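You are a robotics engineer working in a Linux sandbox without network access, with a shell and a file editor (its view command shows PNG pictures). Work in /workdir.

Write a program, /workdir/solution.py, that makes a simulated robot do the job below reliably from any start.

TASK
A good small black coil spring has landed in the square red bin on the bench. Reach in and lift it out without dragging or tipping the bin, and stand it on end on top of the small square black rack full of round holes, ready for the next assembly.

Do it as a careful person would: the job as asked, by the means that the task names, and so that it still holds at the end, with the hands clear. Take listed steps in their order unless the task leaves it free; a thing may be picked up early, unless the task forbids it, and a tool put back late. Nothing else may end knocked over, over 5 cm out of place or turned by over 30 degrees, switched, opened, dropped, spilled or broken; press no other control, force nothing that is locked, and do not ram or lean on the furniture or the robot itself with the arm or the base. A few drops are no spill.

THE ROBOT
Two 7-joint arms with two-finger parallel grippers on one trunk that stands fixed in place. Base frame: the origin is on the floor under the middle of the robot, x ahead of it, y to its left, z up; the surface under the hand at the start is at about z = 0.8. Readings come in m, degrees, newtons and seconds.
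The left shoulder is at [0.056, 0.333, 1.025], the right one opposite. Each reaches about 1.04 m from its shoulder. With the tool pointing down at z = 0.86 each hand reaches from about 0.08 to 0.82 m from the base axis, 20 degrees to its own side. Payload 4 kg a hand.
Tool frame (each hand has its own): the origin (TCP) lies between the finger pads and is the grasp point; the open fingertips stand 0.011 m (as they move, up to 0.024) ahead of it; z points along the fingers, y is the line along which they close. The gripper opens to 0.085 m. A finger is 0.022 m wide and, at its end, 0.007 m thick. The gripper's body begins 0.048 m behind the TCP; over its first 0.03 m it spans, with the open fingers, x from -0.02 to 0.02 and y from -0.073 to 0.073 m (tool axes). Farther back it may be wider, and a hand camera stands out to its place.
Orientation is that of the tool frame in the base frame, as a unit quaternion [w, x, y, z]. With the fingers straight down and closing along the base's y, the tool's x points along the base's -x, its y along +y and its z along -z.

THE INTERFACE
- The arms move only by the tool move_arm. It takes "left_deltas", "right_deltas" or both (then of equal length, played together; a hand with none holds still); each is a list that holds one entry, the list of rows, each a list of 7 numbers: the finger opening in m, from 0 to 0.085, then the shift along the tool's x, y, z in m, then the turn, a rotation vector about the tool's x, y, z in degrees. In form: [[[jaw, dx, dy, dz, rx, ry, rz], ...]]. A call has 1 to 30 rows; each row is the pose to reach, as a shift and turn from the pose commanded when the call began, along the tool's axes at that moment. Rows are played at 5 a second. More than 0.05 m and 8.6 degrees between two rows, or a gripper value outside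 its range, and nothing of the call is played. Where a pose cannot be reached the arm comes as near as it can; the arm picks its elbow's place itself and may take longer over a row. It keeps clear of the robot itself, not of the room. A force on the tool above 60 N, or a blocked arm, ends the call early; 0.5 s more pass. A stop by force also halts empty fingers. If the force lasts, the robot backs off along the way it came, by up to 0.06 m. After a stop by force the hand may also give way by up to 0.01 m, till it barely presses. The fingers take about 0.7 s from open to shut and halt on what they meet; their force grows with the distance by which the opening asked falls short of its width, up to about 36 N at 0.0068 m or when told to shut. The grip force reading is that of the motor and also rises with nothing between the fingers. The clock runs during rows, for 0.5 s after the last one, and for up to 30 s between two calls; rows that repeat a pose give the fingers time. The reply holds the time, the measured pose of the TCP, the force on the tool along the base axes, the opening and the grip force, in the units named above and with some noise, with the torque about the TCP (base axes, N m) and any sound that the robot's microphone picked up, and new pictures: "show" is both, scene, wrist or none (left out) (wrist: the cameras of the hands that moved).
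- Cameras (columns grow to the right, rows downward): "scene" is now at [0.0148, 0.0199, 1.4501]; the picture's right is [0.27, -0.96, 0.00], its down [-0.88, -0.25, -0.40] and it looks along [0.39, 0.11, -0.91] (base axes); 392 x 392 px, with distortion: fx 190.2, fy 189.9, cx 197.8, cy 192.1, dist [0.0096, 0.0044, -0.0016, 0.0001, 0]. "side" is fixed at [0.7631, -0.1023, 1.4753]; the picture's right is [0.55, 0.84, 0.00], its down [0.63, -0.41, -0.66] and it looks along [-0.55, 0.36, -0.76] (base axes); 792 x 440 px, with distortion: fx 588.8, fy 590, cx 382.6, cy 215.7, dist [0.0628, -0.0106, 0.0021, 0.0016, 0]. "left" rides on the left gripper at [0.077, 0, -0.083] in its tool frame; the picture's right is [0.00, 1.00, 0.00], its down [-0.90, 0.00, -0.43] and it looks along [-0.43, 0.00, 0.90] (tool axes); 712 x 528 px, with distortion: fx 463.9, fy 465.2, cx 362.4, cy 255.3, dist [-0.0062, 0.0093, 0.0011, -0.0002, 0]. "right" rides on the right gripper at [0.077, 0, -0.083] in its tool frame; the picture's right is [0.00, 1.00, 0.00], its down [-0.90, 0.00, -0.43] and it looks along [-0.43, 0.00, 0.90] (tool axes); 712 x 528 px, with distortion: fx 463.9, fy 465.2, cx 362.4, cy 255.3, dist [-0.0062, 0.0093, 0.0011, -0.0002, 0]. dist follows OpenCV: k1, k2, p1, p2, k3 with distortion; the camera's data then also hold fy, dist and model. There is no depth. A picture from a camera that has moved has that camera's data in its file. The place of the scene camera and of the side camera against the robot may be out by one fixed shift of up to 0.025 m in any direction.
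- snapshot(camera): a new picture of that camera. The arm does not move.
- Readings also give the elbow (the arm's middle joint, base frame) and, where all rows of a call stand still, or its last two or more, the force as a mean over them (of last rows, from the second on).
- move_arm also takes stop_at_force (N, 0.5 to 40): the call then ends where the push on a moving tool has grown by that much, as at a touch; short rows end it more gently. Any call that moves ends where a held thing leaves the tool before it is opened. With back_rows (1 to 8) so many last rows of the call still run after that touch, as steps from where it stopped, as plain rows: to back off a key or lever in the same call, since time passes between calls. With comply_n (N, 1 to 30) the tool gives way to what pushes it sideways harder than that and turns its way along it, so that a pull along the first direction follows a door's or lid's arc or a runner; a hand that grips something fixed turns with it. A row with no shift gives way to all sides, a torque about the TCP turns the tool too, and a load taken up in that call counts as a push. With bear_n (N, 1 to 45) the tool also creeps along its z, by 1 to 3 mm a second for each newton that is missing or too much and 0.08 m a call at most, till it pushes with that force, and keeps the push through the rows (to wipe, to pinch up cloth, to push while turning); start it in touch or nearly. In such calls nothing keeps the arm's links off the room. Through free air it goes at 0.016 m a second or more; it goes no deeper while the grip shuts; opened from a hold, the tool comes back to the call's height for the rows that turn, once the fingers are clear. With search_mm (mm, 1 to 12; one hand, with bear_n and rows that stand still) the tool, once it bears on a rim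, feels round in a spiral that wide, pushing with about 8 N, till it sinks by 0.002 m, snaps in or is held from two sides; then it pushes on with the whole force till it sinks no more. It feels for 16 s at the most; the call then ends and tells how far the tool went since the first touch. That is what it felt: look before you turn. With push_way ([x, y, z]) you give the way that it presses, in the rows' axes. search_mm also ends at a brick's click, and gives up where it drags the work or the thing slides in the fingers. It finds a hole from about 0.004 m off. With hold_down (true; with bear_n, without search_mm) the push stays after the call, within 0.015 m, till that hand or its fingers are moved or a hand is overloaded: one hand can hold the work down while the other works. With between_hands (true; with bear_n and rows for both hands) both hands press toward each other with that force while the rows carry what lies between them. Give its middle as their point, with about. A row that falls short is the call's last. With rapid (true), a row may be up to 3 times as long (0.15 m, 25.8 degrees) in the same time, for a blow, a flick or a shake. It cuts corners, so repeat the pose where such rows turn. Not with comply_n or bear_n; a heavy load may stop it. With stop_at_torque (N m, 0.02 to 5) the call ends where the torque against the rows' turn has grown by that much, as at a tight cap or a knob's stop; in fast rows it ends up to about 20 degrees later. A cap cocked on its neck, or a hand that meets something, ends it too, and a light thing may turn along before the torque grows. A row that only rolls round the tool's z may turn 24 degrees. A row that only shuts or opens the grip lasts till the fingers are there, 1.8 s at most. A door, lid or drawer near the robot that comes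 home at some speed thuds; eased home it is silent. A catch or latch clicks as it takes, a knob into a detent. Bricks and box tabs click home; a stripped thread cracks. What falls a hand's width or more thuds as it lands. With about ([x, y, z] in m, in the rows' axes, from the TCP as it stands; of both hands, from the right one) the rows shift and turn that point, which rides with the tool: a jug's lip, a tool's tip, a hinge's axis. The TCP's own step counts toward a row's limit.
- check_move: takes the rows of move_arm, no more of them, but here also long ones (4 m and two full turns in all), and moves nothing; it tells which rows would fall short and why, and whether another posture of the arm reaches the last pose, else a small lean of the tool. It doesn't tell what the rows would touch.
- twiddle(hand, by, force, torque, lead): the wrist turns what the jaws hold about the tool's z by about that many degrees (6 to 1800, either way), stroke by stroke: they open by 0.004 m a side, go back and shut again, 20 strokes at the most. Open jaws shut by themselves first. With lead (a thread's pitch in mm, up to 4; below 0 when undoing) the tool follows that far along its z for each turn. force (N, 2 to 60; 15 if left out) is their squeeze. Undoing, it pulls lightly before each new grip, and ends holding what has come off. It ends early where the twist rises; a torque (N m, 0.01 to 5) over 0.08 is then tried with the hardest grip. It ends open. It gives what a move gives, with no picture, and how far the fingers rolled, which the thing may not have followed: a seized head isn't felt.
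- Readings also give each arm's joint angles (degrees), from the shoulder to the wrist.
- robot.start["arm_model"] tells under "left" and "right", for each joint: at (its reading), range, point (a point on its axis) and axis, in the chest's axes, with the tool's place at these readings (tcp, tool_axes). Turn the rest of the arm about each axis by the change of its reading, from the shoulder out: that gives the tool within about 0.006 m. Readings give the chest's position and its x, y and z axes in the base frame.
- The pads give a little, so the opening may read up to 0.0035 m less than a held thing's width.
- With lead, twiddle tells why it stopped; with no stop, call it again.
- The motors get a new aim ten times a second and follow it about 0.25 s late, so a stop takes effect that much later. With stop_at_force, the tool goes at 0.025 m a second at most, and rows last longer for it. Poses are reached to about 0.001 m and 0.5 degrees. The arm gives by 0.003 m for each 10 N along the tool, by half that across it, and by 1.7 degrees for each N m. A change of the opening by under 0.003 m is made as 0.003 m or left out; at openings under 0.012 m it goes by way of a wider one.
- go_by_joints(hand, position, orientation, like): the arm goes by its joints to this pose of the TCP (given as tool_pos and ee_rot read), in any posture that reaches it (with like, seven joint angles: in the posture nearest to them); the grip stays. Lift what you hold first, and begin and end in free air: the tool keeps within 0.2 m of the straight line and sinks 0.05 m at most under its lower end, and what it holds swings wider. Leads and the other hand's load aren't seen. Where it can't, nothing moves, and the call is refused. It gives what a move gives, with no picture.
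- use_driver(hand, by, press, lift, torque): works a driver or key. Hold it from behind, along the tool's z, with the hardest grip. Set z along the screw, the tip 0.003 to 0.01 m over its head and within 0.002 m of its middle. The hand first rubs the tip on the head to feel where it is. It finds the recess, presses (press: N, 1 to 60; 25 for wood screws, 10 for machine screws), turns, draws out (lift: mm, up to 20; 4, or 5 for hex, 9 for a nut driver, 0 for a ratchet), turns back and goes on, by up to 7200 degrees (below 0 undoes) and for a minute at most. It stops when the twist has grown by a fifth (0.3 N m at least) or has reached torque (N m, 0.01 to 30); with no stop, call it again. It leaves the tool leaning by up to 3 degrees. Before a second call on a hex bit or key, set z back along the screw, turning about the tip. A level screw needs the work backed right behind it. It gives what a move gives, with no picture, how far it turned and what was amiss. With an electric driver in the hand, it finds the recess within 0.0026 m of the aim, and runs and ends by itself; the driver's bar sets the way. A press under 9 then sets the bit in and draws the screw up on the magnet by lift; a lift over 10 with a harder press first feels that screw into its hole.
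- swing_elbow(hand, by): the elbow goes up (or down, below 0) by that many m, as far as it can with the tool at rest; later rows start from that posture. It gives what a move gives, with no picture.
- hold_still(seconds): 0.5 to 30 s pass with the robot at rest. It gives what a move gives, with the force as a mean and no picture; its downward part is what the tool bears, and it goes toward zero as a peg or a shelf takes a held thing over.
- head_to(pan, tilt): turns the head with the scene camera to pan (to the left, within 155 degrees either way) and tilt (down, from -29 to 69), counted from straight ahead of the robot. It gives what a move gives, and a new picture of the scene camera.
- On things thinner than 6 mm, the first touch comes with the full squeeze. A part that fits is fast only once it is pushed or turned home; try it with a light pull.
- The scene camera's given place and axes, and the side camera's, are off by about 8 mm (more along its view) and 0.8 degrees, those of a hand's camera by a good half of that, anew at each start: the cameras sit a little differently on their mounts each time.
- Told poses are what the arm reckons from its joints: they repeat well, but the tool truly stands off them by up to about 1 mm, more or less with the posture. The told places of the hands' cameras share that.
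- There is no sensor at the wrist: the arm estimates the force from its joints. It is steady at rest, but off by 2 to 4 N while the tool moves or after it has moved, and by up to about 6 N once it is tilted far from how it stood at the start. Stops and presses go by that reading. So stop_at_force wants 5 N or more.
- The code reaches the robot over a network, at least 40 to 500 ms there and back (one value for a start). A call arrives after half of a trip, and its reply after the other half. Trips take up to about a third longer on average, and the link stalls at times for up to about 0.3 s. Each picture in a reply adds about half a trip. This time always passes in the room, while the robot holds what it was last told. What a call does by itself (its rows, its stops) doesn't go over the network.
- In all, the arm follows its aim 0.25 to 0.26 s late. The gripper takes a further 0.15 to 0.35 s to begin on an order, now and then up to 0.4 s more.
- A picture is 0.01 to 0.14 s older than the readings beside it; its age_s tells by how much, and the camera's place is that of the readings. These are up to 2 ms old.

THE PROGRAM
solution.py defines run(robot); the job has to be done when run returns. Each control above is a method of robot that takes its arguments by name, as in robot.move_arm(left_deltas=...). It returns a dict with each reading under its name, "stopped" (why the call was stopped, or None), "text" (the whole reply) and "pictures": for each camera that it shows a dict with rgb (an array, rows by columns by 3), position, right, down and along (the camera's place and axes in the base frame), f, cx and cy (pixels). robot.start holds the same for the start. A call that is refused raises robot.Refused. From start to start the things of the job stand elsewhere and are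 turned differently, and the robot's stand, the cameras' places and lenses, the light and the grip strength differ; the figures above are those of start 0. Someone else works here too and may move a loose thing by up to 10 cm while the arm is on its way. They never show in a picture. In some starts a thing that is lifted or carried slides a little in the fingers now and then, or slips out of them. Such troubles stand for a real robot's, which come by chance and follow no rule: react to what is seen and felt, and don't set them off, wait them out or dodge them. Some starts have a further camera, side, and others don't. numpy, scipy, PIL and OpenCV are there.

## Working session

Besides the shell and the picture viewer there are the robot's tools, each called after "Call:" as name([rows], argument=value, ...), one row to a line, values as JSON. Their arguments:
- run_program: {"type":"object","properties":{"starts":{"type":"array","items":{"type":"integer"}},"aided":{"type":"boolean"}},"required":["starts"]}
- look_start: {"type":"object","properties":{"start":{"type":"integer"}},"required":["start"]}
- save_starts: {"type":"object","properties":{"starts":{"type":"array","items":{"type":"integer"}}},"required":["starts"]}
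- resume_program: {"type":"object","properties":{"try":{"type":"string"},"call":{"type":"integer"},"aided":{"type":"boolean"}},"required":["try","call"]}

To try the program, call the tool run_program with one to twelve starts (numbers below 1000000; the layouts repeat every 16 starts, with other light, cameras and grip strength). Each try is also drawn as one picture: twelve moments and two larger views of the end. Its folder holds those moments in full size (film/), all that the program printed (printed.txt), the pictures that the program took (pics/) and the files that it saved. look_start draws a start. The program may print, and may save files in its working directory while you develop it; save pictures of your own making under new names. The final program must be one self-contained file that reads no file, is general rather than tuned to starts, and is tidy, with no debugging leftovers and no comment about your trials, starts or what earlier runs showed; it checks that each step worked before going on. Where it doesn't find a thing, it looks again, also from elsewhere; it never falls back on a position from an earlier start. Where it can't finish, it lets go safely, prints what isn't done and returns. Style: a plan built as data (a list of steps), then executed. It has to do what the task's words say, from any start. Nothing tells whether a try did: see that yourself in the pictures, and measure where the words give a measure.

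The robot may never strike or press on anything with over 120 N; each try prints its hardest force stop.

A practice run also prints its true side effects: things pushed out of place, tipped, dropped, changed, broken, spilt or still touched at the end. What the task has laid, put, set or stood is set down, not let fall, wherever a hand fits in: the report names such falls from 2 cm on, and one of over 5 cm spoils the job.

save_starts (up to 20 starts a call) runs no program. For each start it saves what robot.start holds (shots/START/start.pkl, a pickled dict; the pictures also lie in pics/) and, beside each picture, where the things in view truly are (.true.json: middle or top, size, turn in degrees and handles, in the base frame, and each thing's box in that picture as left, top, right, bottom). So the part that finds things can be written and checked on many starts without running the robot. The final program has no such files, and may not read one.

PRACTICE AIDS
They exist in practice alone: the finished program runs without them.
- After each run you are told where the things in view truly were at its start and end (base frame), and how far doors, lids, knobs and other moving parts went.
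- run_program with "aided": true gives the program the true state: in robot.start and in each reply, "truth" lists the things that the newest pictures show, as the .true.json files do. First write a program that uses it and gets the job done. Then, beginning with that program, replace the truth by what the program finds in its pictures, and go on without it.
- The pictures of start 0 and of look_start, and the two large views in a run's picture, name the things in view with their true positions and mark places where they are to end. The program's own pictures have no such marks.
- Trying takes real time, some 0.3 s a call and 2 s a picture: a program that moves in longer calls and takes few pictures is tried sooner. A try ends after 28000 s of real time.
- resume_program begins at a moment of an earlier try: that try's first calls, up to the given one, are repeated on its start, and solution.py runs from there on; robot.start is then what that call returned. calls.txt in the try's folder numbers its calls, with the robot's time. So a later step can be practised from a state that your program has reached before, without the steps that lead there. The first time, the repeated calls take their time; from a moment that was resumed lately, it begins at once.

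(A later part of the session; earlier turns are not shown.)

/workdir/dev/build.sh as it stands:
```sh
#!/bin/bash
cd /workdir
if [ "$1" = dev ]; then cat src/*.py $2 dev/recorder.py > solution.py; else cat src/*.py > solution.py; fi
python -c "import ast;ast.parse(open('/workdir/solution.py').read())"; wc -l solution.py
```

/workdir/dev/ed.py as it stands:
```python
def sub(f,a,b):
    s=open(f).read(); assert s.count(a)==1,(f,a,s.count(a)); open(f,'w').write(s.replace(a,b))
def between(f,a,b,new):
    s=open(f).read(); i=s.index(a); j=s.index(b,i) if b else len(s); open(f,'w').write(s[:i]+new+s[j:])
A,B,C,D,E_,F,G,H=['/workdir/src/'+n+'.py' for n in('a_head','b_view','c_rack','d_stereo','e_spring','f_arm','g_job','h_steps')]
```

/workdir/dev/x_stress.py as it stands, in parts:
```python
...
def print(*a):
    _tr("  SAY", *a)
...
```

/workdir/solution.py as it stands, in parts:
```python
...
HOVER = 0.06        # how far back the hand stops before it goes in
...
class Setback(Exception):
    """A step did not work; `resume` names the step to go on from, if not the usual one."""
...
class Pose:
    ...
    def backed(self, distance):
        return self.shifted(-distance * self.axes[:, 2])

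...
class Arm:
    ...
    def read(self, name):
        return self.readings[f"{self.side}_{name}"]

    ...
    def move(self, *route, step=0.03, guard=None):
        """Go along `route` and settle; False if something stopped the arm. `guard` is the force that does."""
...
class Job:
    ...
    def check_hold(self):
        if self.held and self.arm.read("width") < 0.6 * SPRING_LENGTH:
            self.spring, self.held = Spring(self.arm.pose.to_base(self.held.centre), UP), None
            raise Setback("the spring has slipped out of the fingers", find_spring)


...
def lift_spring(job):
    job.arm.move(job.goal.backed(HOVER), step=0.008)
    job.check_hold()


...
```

View /workdir/v.png

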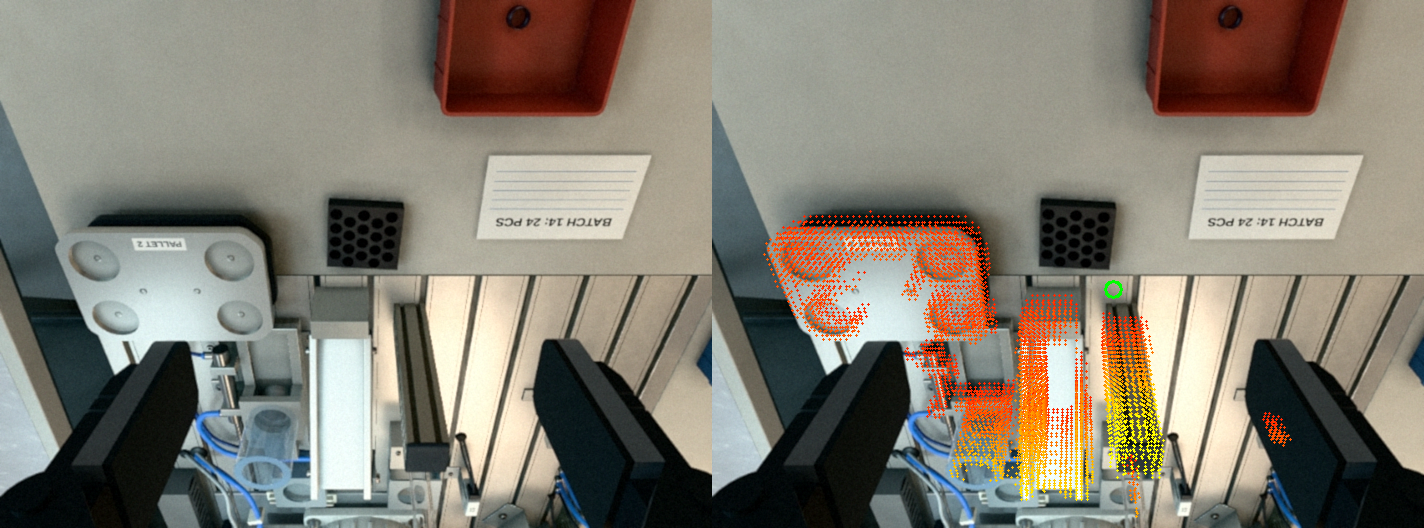

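```bash
cd /workdir/dev; cat > /tmp/e1.py <<'EOF'
from ed import *
sub(H,"""    job.arm.move(job.goal.backed(HOVER), step=0.008)
    job.check_hold()
""","""    lifted = job.arm.move(job.goal.backed(HOVER), step=0.008)
    job.check_hold()
    if not lifted:
        raise Setback("the hand was stopped on its way up", lift_spring)
""")
EOF
PYTHONPATH=. python /tmp/e1.py; cd ..; dev/build.sh; cat > dev/lint.py <<'EOF'
import ast,re,collections
s=open('/workdir/solution.py').read(); t=ast.parse(s)
for i,l in enumerate(s.split('\n'),1):
    if len(l)>120 or l!=l.rstrip(): print('long/space',i,len(l),l[:60])
use=collections.Counter(n.id for n in ast.walk(t) if isinstance(n,ast.Name) and isinstance(n.ctx,ast.Load))
use.update(n.attr for n in ast.walk(t) if isinstance(n,ast.Attribute) and isinstance(n.ctx,ast.Load))
for n in ast.walk(t):
    names=[]
    if isinstance(n,(ast.FunctionDef,ast.ClassDef)): names=[n.name]
    elif isinstance(n,(ast.Import,ast.ImportFrom)): names=[(a.asname or a.name) for a in n.names]
    elif isinstance(n,ast.Name) and isinstance(n.ctx,ast.Store): names=[n.id]
    elif isinstance(n,ast.Attribute) and isinstance(n.ctx,ast.Store): names=[n.attr]
    for x in names:
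        if not use[x] and x not in('_','run','__init__'): print('unused',x,n.lineno)
for f in ast.walk(t):
    if isinstance(f,ast.FunctionDef):
        loads={n.id for n in ast.walk(f) if isinstance(n,ast.Name) and isinstance(n.ctx,ast.Load)}
        for a in [a.arg for a in f.args.args]+[n.id for n in ast.walk(f) if isinstance(n,ast.Name) and isinstance(n.ctx,ast.Store)]:
            if a not in loads and a not in('_','self'): print('unused local',f.name,a)
print([l for l in s.split('\n') if re.search(r'truth|open\(|pickle|\btrial(s)?\b.*#|TODO',l)])
EOF
python dev/lint.py; sed -n '/^def sightings/,/^def confirm_rack/p;/^def find_spring/,/^def reach_for/p' solution.py; sed -n '/^def strokes/,/^def plan_standing/p' solution.py
```

```text
1317 solution.py
[]
def sightings(job):
    """Each likely spring with its picture: in the bin, on the rack or on the bench, nearest its last place first.

    After a search that missed it, the viewpoints are different ones.
    """
    def in_bin():
        view = look_into_bin(job, yaw)
        return view, springs_in(job.cue(view, job.bin_floor), job.bin, job.bin_floor, BIN_INNER - 0.006, job.bin.yaw)

    def on_rack():
        view = track_rack(job, job.look_at(job.rack.top, yaw, 20, 0.2))
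        return view, springs_in(job.cue(view, job.rack.top), job.bin, job.rack.top, RACK_HALF - 0.004, job.rack.yaw)

    def on_bench(place):
        try:
            view = job.look_at(place, yaw, 12, 0.26)
        except Setback:
            return None, []
        return view, springs_in((view, darkness(view, place)), job.bin, place, 0.11,
                                possible=lambda point: job.ground(point)[2] == job.bench)

    last, farthest = at_height(job.spring.centre, job.bench), max(job.rack.top[0], job.bin.top[0]) + 0.07
    yaw, shift = ((0, 0.0), (25, 0.06), (-25, -0.06))[job.misses % 3]
    around = np.array([-0.16, 0.0, 0.16]) + shift
    searches = [(norm(job.bin_floor - last) - BIN_OUTER, in_bin), (norm(job.rack.top - last) - RACK_HALF, on_rack)]
    for x, y in itertools.product(np.unique(np.clip(last[0] + around, 0.3, farthest)), last[1] + around):
        place = np.array([x, y, job.bench])
        searches.append((norm(place - last) + 0.01, partial(on_bench, place)))
    for _, search in sorted(searches, key=lambda entry: entry[0]):
        view, found = search()
        yield from ((spring, view) for spring in found[:2] if spring.match > LIKELY)


def confirm_spring(job):
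    """Check that the spring is still in place, if the hand camera can tell; the shaded rack is too dark for that."""
    spring = job.spring
    if job.unmoved or job.on_rack(spring.centre):
        return
    view = job.arm.look()
    if view.shows(spring.centre) and not job.behind_bin(view.eye, spring.centre):
        seen, _ = fit_spring([job.cue(view, spring.centre)], spring.centre, spring.foot, job.bin)
        if seen.match < LIKELY or norm(seen.centre - spring.centre) > 0.004:
            raise Setback("the spring is no longer where it was seen")


def confirm_rack(job):
def find_spring(job):
    """Search till the spring is seen in the bin, on the rack or for sure; else settle for what resembles it most."""
    job.back_out()
    job.arm.grip(WIDE_OPEN)
    found = []
    for spring, view in sightings(job):
        if not (spring.standing and spring.match > 0.85 and job.bin.covers(spring.centre, BIN_INNER)):
            spring = examine(job, spring, view)
        if spring.match > LIKELY and all(norm(spring.centre - decoy) > 0.005 for decoy in job.decoys):
            found.append(spring)
            if spring.match > SURE or job.ground(spring.centre)[2] > job.bench:
                break
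    if not found:
        job.misses += 1
        raise Setback("the spring is not in sight")
    spring = likeliest(found)
    job.unmoved = job.spring.match > 0 and norm(spring.centre - job.spring.centre) < 0.002
    job.spring = spring


def choose_grip(job):
    """Find a grip on the standing spring; while it lies or is hemmed in, nudge it."""
    for _ in range(8):
        grasp = job.spring.standing and plan_grasp(job)
        if grasp:
            job.goal, job.opening = grasp
            return
        job.bin_before = job.bin_before or job.bin
        if norm(job.bin.top - job.bin_before.top) > 0.008 and job.bin.covers(job.spring.centre, BIN_OUTER):
            raise Setback("nudging the spring any more would drag the bin")
        nudge_spring(job)
        find_spring(job)
    raise Setback("the spring will not stand where the fingers have room")


def reach_for_spring(job):
def strokes(job):
    """Strokes of the shut fingertips on top of the spring that slide it if it stands, and tip it on end if it lies.

    Each is a cost, a heading, the hand's turn against that, the fingertips' lead, and their path, forward and up.
    """
    if job.spring.standing:
        for angle, lead in itertools.product(range(0, 360, 90), np.arange(0, 0.0101, 0.002)):
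            yield lead / 2, job.bin.yaw + angle, 0, lead, np.array([(0, -0.0005), (0.015 - lead / 2, -0.0005)])
        return
    for purchase in (0.0045, 0.003, 0.0015):
        edge = np.array([-purchase, 0.0135])    # where the fingertips' rear edge bears, from the edge that it tips over
        arc = np.array([edge @ turn("z", angle)[:2, :2] for angle in np.linspace(0, 50, 7)]) - edge - (0, 0.0018)
        for end, skew, crosswise in itertools.product((0, 180), (0, 12, -12, 25, -25, 40, -40), TIP_SIDES):
            cost = abs(skew) * 4e-4 + crosswise * 2e-5 + (0.0045 - purchase) * 3
            lead = SPRING_LENGTH / 2 - purchase + TIP_SIDES[crosswise]
            yield cost, heading(job.spring.axis) + end + skew, crosswise, lead, arc


def plan_nudge(job):
    """The pose and the shifts from there of the stroke that best takes the spring into the open, or None."""
    arm, spring = job.arm, job.spring
    obstacles = np.vstack([job.edges_beside(spring), job.clutter])
    on_top = at_height(spring.centre, 2 * spring.centre[2] - spring.foot + TIP_Z)

    def hemmed_in(point):
        if job.on_rack(spring.centre):
            return norm(point - job.rack.top)
        return np.exp(-np.linalg.norm(obstacles - point, axis=1) / 0.01).sum() + 1

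    def options():
        for cost, angle, crosswise, lead, path in strokes(job):
            way, aside, _ = turn("z", angle).T
            cost += 0.02 * hemmed_in(spring.centre + way * 0.01) / hemmed_in(spring.centre)
            for shift, flip in itertools.product(np.arange(-0.01, 0.0101, 0.001), (0, 180)):
                overlap = TIP_SIDES[90 - crosswise] - abs(shift)
                yaw = arm.sign * ((arm.sign * (angle + crosswise + flip) + 100) % 360 - 100)
                pose = Pose(on_top + way * lead + aside * shift, yaw)
                if spring.standing or overlap > 0.0005:
                    yield cost + abs(shift) / 2 + max(0.004 - overlap, 0) + abs(yaw) * 1e-5, (pose, path @ (way, UP))

    def surcharge(nudge):
        pose, path = nudge
        if not in_reach(arm, pose):
            return np.inf
        return sum(crowding(end, 0.0, obstacles, 0.003, 0.001) for end in (pose, pose.shifted(path[-1])))

    return cheapest(options(), surcharge, lambda nudge: arm.can_follow(nudge[0].backed(HOVER), nudge[0]))[1]


def plan_standing(job, arm, held, spot, allowed=lambda pose: True):
```

```bash
cd /workdir && dev/build.sh && wc -l solution.py && python dev/lint.py; grep -n "open(\|pickle\|truth" solution.py | head; md5sum solution.py
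```

```text
1317 solution.py
1317 solution.py
[]
0e73841a961c8c628d741a55c07e0282  solution.py
```

```bash
cd /workdir && sed -n 1,420p solution.py
```

```text
"""Lift the coil spring out of the red bin and stand it on end on the black rack.

The job is the list PLAN at the end of this file. Each step checks its own
result; a step that fails names the step from which the work goes on.
Lengths are in metres, angles in degrees, places in the base frame.
"""
import itertools
from collections import Counter, namedtuple
from contextlib import suppress
from dataclasses import dataclass, replace
from functools import cached_property, lru_cache, partial

import cv2
import numpy as np
from scipy import ndimage, optimize
from scipy.spatial import ConvexHull, cKDTree
from scipy.spatial.transform import Rotation

# The things.
BENCH_Z = 0.8
BIN_OUTER, BIN_INNER, BIN_HEIGHT, BIN_FLOOR = 0.0525, 0.048, 0.05, 0.003
RACK_HALF, RACK_HEIGHT = 0.0305, 0.014
HOLE_RADIUS = 0.005
HOLES = np.array([(0.0128 * (col - 1.7 + row % 2 / 2), 0.0111 * (row - 2.1))
                  for row in range(5) for col in range(4)])
SPRING_RADIUS, SPRING_LENGTH, WIRE = 0.0072, 0.01, 0.0016

# The robot, in its tool frame.
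CAMERA_AT = np.array([0.077, 0.0, -0.083])
CAMERA_SQUINT = 25.5
TIP_Z, FINGER_HALF = 0.024, 0.011
TIP_SIDES = {0: FINGER_HALF, 90: 0.006}     # how far the flat of the shut fingertips reaches along x and across it
WRIST_BACK, ARM_LENGTH = 0.3095, 0.72
WIDE_OPEN = 0.085

# How the work is done.
HIGH = 1.13         # a height of the hand that is above everything on the bench
HOVER = 0.06        # how far back the hand stops before it goes in
TIP_GAP = 0.0025    # left under the fingertips in a grip
RELEASE = 0.03      # the opening that lets the spring go
SURE, LIKELY = 0.65, 0.45     # how well pictures must match the spring to be believed, and to be followed up

UP = np.array([0.0, 0.0, 1.0])
TOOL_DOWN = np.diag([-1.0, 1.0, -1.0])


class Setback(Exception):
    """A step did not work; `resume` names the step to go on from, if not the usual one."""

    def __init__(self, why, resume=None):
        super().__init__(why)
        self.resume = resume


# ---------------------------------------------------------------- geometry

def norm(v):
    return float(np.linalg.norm(v))


def turn(axis, degrees):
    return Rotation.from_euler(axis, degrees, degrees=True).as_matrix()


def heading(v):
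    return float(np.degrees(np.arctan2(v[1], v[0])))


def at_height(point, z):
    return np.array([point[0], point[1], z])


def grid(centre, half, step, yaw=0.0):
    """A level square of points; columns run along its x, rows along its y."""
    count = round(half / step)
    u, v = np.meshgrid(*[np.arange(-count, count + 1) * step] * 2)
    return np.stack([u, v, 0 * u], -1) @ turn("z", yaw).T + centre


@dataclass(frozen=True)
class Pose:
    """A tool pose. With no turn, the fingers point down and the camera is on the robot's side.

    A pitch above 0 leans the wrist toward the camera.
    """
    position: np.ndarray
    yaw: float = 0.0
    pitch: float = 0.0
    roll: float = 0.0

    @cached_property
    def angles(self):
        return np.array([self.yaw, self.pitch, self.roll], float)

    @cached_property
    def axes(self):
        return Rotation.from_euler("ZYX", self.angles * (1, -1, -1), degrees=True).as_matrix() @ TOOL_DOWN

    def to_base(self, points):
        return points @ self.axes.T + self.position

    def to_tool(self, points):
        return (points - self.position) @ self.axes

    def shifted(self, by):
        return replace(self, position=self.position + by)

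    def backed(self, distance):
        return self.shifted(-distance * self.axes[:, 2])

    def toward(self, other, share):
        return Pose(self.position + share * (other.position - self.position),
                    *(self.angles + share * (other.angles - self.angles)))


def stepped(route, step, degrees=6.0):
    """Poses along `route`, after its first, no farther apart than `step` and `degrees`."""
    poses = []
    for start, end in zip(route, route[1:]):
        count = int(max(norm(end.position - start.position) / step, norm(end.angles - start.angles) / degrees)) + 1
        poses += [start.toward(end, (index + 1) / count) for index in range(count)]
    return poses


def viewpoint(target, yaw, slant, height):
    """The pose in which the hand camera, `height` above `target`, looks at it `slant` off the vertical."""
    eye = target + height * (UP - np.tan(np.radians(slant)) * turn("z", yaw)[:, 0])
    pose = Pose(eye, yaw, slant - CAMERA_SQUINT)
    return pose.shifted(-pose.axes @ CAMERA_AT)


@lru_cache(maxsize=32)
def finger_outline(opening):
    """Corner points of the convex pieces of both fingers and their links."""
    tip = TIP_Z - 0.013 * (opening / WIDE_OPEN) ** 2.4
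    face = opening / 2
    knuckle = 0.064 + 0.009 * opening / WIDE_OPEN
    pieces = [
        (FINGER_HALF, [(face, 0), (face + 0.0075, 0), (face + 0.0075, 0.0375), (face, 0.0375)]),
        (0.008, [(face + 0.0075, 0.006), (face + 0.0131, 0.011), (face + 0.0131, 0.0375), (face + 0.0075, 0.0375)]),
        (0.0135, [(face, 0.0375), (face + 0.0131, 0.0375), (face + 0.0285, 0.0455), (face + 0.032, 0.052),
                  (face, 0.052)]),
        (0.0195, [(face + 0.001, 0.0455), (face + 0.013, 0.0455), (0.02, 0.095), (0.007, 0.095)]),
        (0.0135, [(face + 0.019, 0.052), (face + 0.032, 0.05), (knuckle, tip + 0.068), (knuckle, tip + 0.08),
                  (knuckle - 0.015, tip + 0.08)]),
    ]
    return [np.array([(x, side * y, tip - back) for x in (-half, half) for y, back in outline])
            for half, outline in pieces for side in (-1, 1)]


@lru_cache(maxsize=1)
def body_outline():
    """Corner points of the convex pieces of the hand's body, its camera and the wrist."""
    boxes = [((-0.053, 0), (-0.02, 0.02), (-0.122, -0.086)),
             ((0, 0.096), (-0.016, 0.016), (-0.13, -0.084)),
             ((0, 0.075), (-0.047, 0.047), (-0.167, -0.14)),
             ((-0.02, 0.02), (-0.04, 0.04), (-0.09, -0.048))]
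    wrist = [turn("z", angle)[:, 0] * 0.043 + UP * z for angle in range(0, 360, 30) for z in (-0.085, -0.36)]
    return [np.array(list(itertools.product(*box))) for box in boxes] + [np.array(wrist)]


@lru_cache(maxsize=8)
def hand_faces(opening):
    """The planes that bound the hand's pieces, and where each piece's planes begin."""
    faces = [np.unique(ConvexHull(piece).equations.round(6), axis=0)
             for piece in finger_outline(opening) + body_outline()]
    return np.vstack(faces), np.cumsum([0] + [len(planes) for planes in faces[:-1]])


def clearance(pose, opening, points):
    """How far the hand at least stays from `points`, counted up to 0.05 m."""
    local = pose.to_tool(points)
    local = local[(np.abs(local[:, :2]).max(1) < 0.15) & (local[:, 2] < TIP_Z + 0.05)]
    if not len(local):
        return 0.05
    planes, starts = hand_faces(opening)
    return min(np.maximum.reduceat(planes[:, :3] @ local.T + planes[:, 3:], starts).min(), 0.05)


def lowest(pose, pieces):
    return pose.to_base(np.vstack(pieces))[:, 2].min()


def cheapest(options, surcharge, allowed=lambda option: True):
    """Of (cost, option) pairs, the allowed one that costs least once its surcharge, 0 or more, is added."""
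    best = (np.inf, None)
    for cost, option in sorted(options, key=lambda pair: pair[0]):
        if cost >= best[0]:
            break
        total = cost + surcharge(option)
        if total < best[0] and allowed(option):
            best = (total, option)
    return best


# ---------------------------------------------------------------- pictures

class View:
    """A picture with its camera, and for a hand camera the hand's pose and opening.

    `mount` corrects the told camera by a shift and a turn in its own axes.
    """

    def __init__(self, picture, mount=None, pose=None, opening=None):
        self.picture, self.pose, self.opening = picture, pose, opening
        self.rgb = np.ascontiguousarray(picture["rgb"], np.uint8)
        self.grey = self.rgb.mean(2, dtype=np.float32)
        self.lens = np.array([[picture["f"], 0, picture["cx"]],
                              [0, picture.get("fy", picture["f"]), picture["cy"]], [0, 0, 1]])
        self.dist = np.array(picture.get("dist", np.zeros(5)), float)
        self.eye, self.axes = self.mounted(np.zeros(6) if mount is None else mount)
        self.free = np.ones(self.grey.shape, np.float32)
        if pose is not None:
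            self.mask_fingers()

    def mounted(self, mount):
        told = np.stack([self.picture[name] for name in ("right", "down", "along")], 1)
        return self.picture["position"] + told @ mount[:3], told @ Rotation.from_rotvec(mount[3:]).as_matrix()

    def mask_fingers(self):
        for piece in finger_outline(self.opening):
            corners = self.project(self.pose.to_base(piece))
            cv2.fillConvexPoly(self.free, cv2.convexHull(corners.astype(np.int32)), 0)
        self.free = cv2.erode(self.free, np.ones((9, 9)))

    def project(self, points):
        local = (np.asarray(points) - self.eye) @ self.axes
        depth = np.maximum(local[..., 2], 1e-3)
        x, y = np.clip(local[..., 0] / depth, -4, 4), np.clip(local[..., 1] / depth, -4, 4)
        k1, k2, p1, p2, k3 = self.dist
        r2 = np.minimum(x * x + y * y, 3.5)
        scale = 1 + r2 * (k1 + r2 * (k2 + r2 * k3))
        bent = np.stack([x * scale + 2 * p1 * x * y + p2 * (r2 + 2 * x * x),
                         y * scale + 2 * p2 * x * y + p1 * (r2 + 2 * y * y)], -1)
        return (bent * self.lens.diagonal()[:2] + self.lens[:2, 2]).astype(np.float32)

    def rays(self, pixels):
        """Sight lines through pixels, in the camera's axes."""
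        flat = cv2.undistortPoints(np.asarray(pixels, float).reshape(-1, 1, 2), self.lens, self.dist)[:, 0]
        return np.c_[flat, np.ones(len(flat))]

    def sample(self, image, points):
        """The image at a grid of points, and which of these the camera sees."""
        pixels = self.project(points)
        return (cv2.remap(image, pixels, None, cv2.INTER_LINEAR, borderMode=cv2.BORDER_REPLICATE),
                cv2.remap(self.free, pixels, None, cv2.INTER_NEAREST) > 0)

    def shows(self, point):
        """Whether the ground just around `point` is in the picture and mostly clear of the fingers."""
        return self.sample(self.grey, grid(point, 0.01, 0.001))[1].mean() > 0.65


def blur(image, sigma):
    return cv2.GaussianBlur(np.asarray(image, np.float32), (0, 0), sigma)


def correlation(a, b):
    if a.size < 30:
        return 0.0
    a, b = a - a.mean(), b - b.mean()
    return float((a * b).sum() / (np.sqrt((a * a).sum() * (b * b).sum()) + 1e-9))


def peaks(score, spacing, least, count):
    """Row and column of the highest local maxima."""
    found = np.argwhere((score == ndimage.maximum_filter(score, spacing)) & (score > least))
    return sorted(map(tuple, found), key=lambda cell: -score[cell])[:count]


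def climb(score, start, steps):
    """A local maximum of `score` near `start`, and its value."""
    count = len(start)
    best = optimize.minimize(lambda u: -score(start + u * steps), np.zeros(count), method="Nelder-Mead",
                             options={"initial_simplex": np.vstack([np.zeros(count), np.eye(count)]),
                                      "xatol": 0.04, "fatol": 1e-3, "maxfev": 70 * count})
    return start + best.x * steps, -best.fun


def find_fingertips(views):
    """Each open fingertip's place in the first view, with the pixel where it stays while the ground passes behind."""
    view, slack = views[0], 40
    brightest = np.max([one.grey for one in views], axis=0)
    edges = blur(brightest, 1) - blur(brightest, 4)
    outline = [view.pose.to_base(piece * (0.87, 1, 1) - (0, 0, 0.0019)) for piece in finger_outline(view.opening)]
    found = []
    for pad, rib in zip(outline[:2], outline[2:4]):
        drawn = np.ones_like(edges)
        for piece in (pad, rib):
            cv2.fillConvexPoly(drawn, cv2.convexHull(np.int32(view.project(piece) * 16)), 0, shift=4)
        tip = pad[(pad - pad.mean(0)) @ view.pose.axes[:, 2] > 0]
        left, top = np.int32(view.project(tip).min(0) - 14)
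        right, bottom = np.int32(view.project(tip).max(0) + (14, 45))
        score = cv2.matchTemplate(edges[top - slack:bottom + slack, left - slack:right + slack],
                                  (blur(drawn, 1) - blur(drawn, 4))[top:bottom, left:right], cv2.TM_CCOEFF_NORMED)
        _, match, _, shift = cv2.minMaxLoc(score)
        if match > 0.45:
            found.append((tip.mean(0), view.project(tip.mean(0)) + shift - slack))
    return found


def calibrate(views):
    """How the hand camera sits on its mount.

    Under the right correction, sight lines to shared features meet and the fingertips lie where they are seen.
    """
    tips = [(tip, views[0].rays(pixel)[0]) for tip, pixel in find_fingertips(views)]
    sift, matcher = cv2.SIFT_create(1500, contrastThreshold=0.02), cv2.BFMatcher()
    features = [sift.detectAndCompute(view.grey.astype(np.uint8),
                                      cv2.erode(view.free, np.ones((45, 45))).astype(np.uint8)) for view in views]
    pairs = []
    for i, j in itertools.combinations(range(len(views)), 2):
        (points_i, marks_i), (points_j, marks_j) = features[i], features[j]
        if min(len(points_i), len(points_j)) < 2:
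            continue
        good = [a for a, b in matcher.knnMatch(marks_i, marks_j, k=2) if a.distance < 0.7 * b.distance]
        if len(good) >= 8 and norm(views[i].eye - views[j].eye) > 0.02:
            pairs.append((i, j, views[i].rays([points_i[m.queryIdx].pt for m in good]),
                          views[j].rays([points_j[m.trainIdx].pt for m in good])))
    spread = np.array([0.003] * 3 + [0.005] * 3)

    def misfit(scaled):
        cameras = [view.mounted(scaled * spread) for view in views]
        parts = [scaled]
        for tip, ray in tips:
            local = (tip - cameras[0][0]) @ cameras[0][1]
            parts.append(3 * views[0].lens[0, 0] * (local / local[2] - ray)[:2])
        for i, j, rays_i, rays_j in pairs:
            normal = np.cross(cameras[j][0] - cameras[i][0], rays_i @ cameras[i][1].T)
            normal /= np.linalg.norm(normal, axis=1, keepdims=True)
            pixels = views[j].lens[0, 0] * (normal * (rays_j @ cameras[j][1].T)).sum(1)
            parts.append(pixels / np.sqrt(1 + (pixels / tolerance) ** 2))
        return np.concatenate(parts)

    scaled = np.zeros(6)
    for tolerance in (4.0, 0.8):
        scaled = optimize.least_squares(misfit, scaled).x
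    return scaled * spread


# ---------------------------------------------------------------- finding the bin and the rack

@dataclass
class Square:
    """The bin or the rack: the middle of its top, and its turn."""
    top: np.ndarray
    yaw: float

    def local(self, points):
        return (points - self.top) @ turn("z", self.yaw)

    def covers(self, points, half):
        return np.abs(self.local(points)[..., :2]).max(-1) < half


def bin_walls(square):
    """Points on the inside of the bin's walls and on its rim."""
    rings = [(BIN_INNER, -depth) for depth in np.arange(0, BIN_HEIGHT - 0.002, 0.005)] + [(BIN_OUTER, 0)]
    wall = np.array([(half, along, z) for half, z in rings for along in np.linspace(-half, half, 28)])
    return np.vstack([wall @ turn("z", square.yaw + angle).T for angle in range(0, 360, 90)]) + square.top


def find_bin(view, bench, near, half):
    """The red square of the bin's size within `half` of `near`, or None."""
    step = half / 200
    points = grid(at_height(near, bench + BIN_HEIGHT), half, step)
    rgb, seen = view.sample(blur(view.rgb, 0.7), points)
    red = seen & (rgb[..., 0] > 1.65 * rgb[..., 1:].max(-1) + 3)
    outlines, _ = cv2.findContours(red.astype(np.uint8), cv2.RETR_EXTERNAL, cv2.CHAIN_APPROX_NONE)
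    for outline in sorted(outlines, key=cv2.contourArea, reverse=True):
        middle, size, angle = cv2.minAreaRect(outline)
        if cv2.contourArea(outline) * step ** 2 > 2 * BIN_OUTER ** 2 and max(size) * step < 3.4 * BIN_OUTER:
            return Square(points[0, 0] + np.r_[middle, 0] * step, (angle + 45) % 90 - 45)
    return None


def rack_guesses(view, bench, near, half):
    """Places of dark, colourless patches of the rack's size with lighter ground around, the likeliest first."""
    step = 0.004
    points = grid(at_height(near, bench + RACK_HEIGHT * 0.7), half, step)
    away = np.linalg.norm(grid(np.zeros(3), 0.06, step), axis=-1)
    core, ring = (np.float32(mask / mask.sum()) for mask in (away < 0.027, (away > 0.046) & (away < 0.06)))
    value, seen = view.sample(np.log(view.rgb.max(2).astype(np.float32) + 25), points)
    inside = cv2.filter2D(value, -1, core)
    uneven = np.sqrt(np.maximum(cv2.filter2D(value ** 2, -1, core) - inside ** 2, 0))
    around = ndimage.percentile_filter(value, 25, footprint=ring > 0)
    score = (around - inside - uneven) * (cv2.filter2D(np.float32(seen), -1, core) > 0.95)
    return [points[cell] for cell in peaks(score, 25, 0.2, 2)]


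def hole_pattern(points):
    """1 on the rack's top and 0 in its holes, at points in the rack's own axes."""
    to_hole = np.linalg.norm(points[..., None, :2] - HOLES, axis=-1).min(-1)
    return np.clip((to_hole - HOLE_RADIUS) / 0.0016 + 0.5, 0, 1).astype(np.float32)


def fit_rack(views, rack, free_height=False):
    """Slide the hole pattern till it matches the pictures; gives the rack and the match, 0 to 1."""
    face = grid(np.zeros(3), 0.027, 0.0006)
    pattern = hole_pattern(face)

    def placed(u):
        return Square(np.array([u[0], u[1], u[3] if free_height else rack.top[2]]), u[2])

    def match(u):
        trial, scores = placed(u), []
        for view in views:
            grey, seen = view.sample(view.grey, face @ turn("z", trial.yaw).T + trial.top)
            scores.append(correlation(np.log(grey[seen] + 10), pattern[seen]) if seen.mean() > 0.4 else 0.0)
        return np.mean(scores)

    count = 4 if free_height else 3
    start = np.array([rack.top[0], rack.top[1], rack.yaw, rack.top[2]])
    best, score = climb(match, start[:count], np.array([0.001, 0.001, 2.0, 0.002])[:count])
    return placed(best), score


def find_rack(view, bench, near, half, known=()):
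    """The rack within `half` of `near`, told by its holes, or None. `known` holds places to try as well."""
    step = 0.001
    points = grid(at_height(near, bench + RACK_HEIGHT), half + RACK_HALF, step)
```

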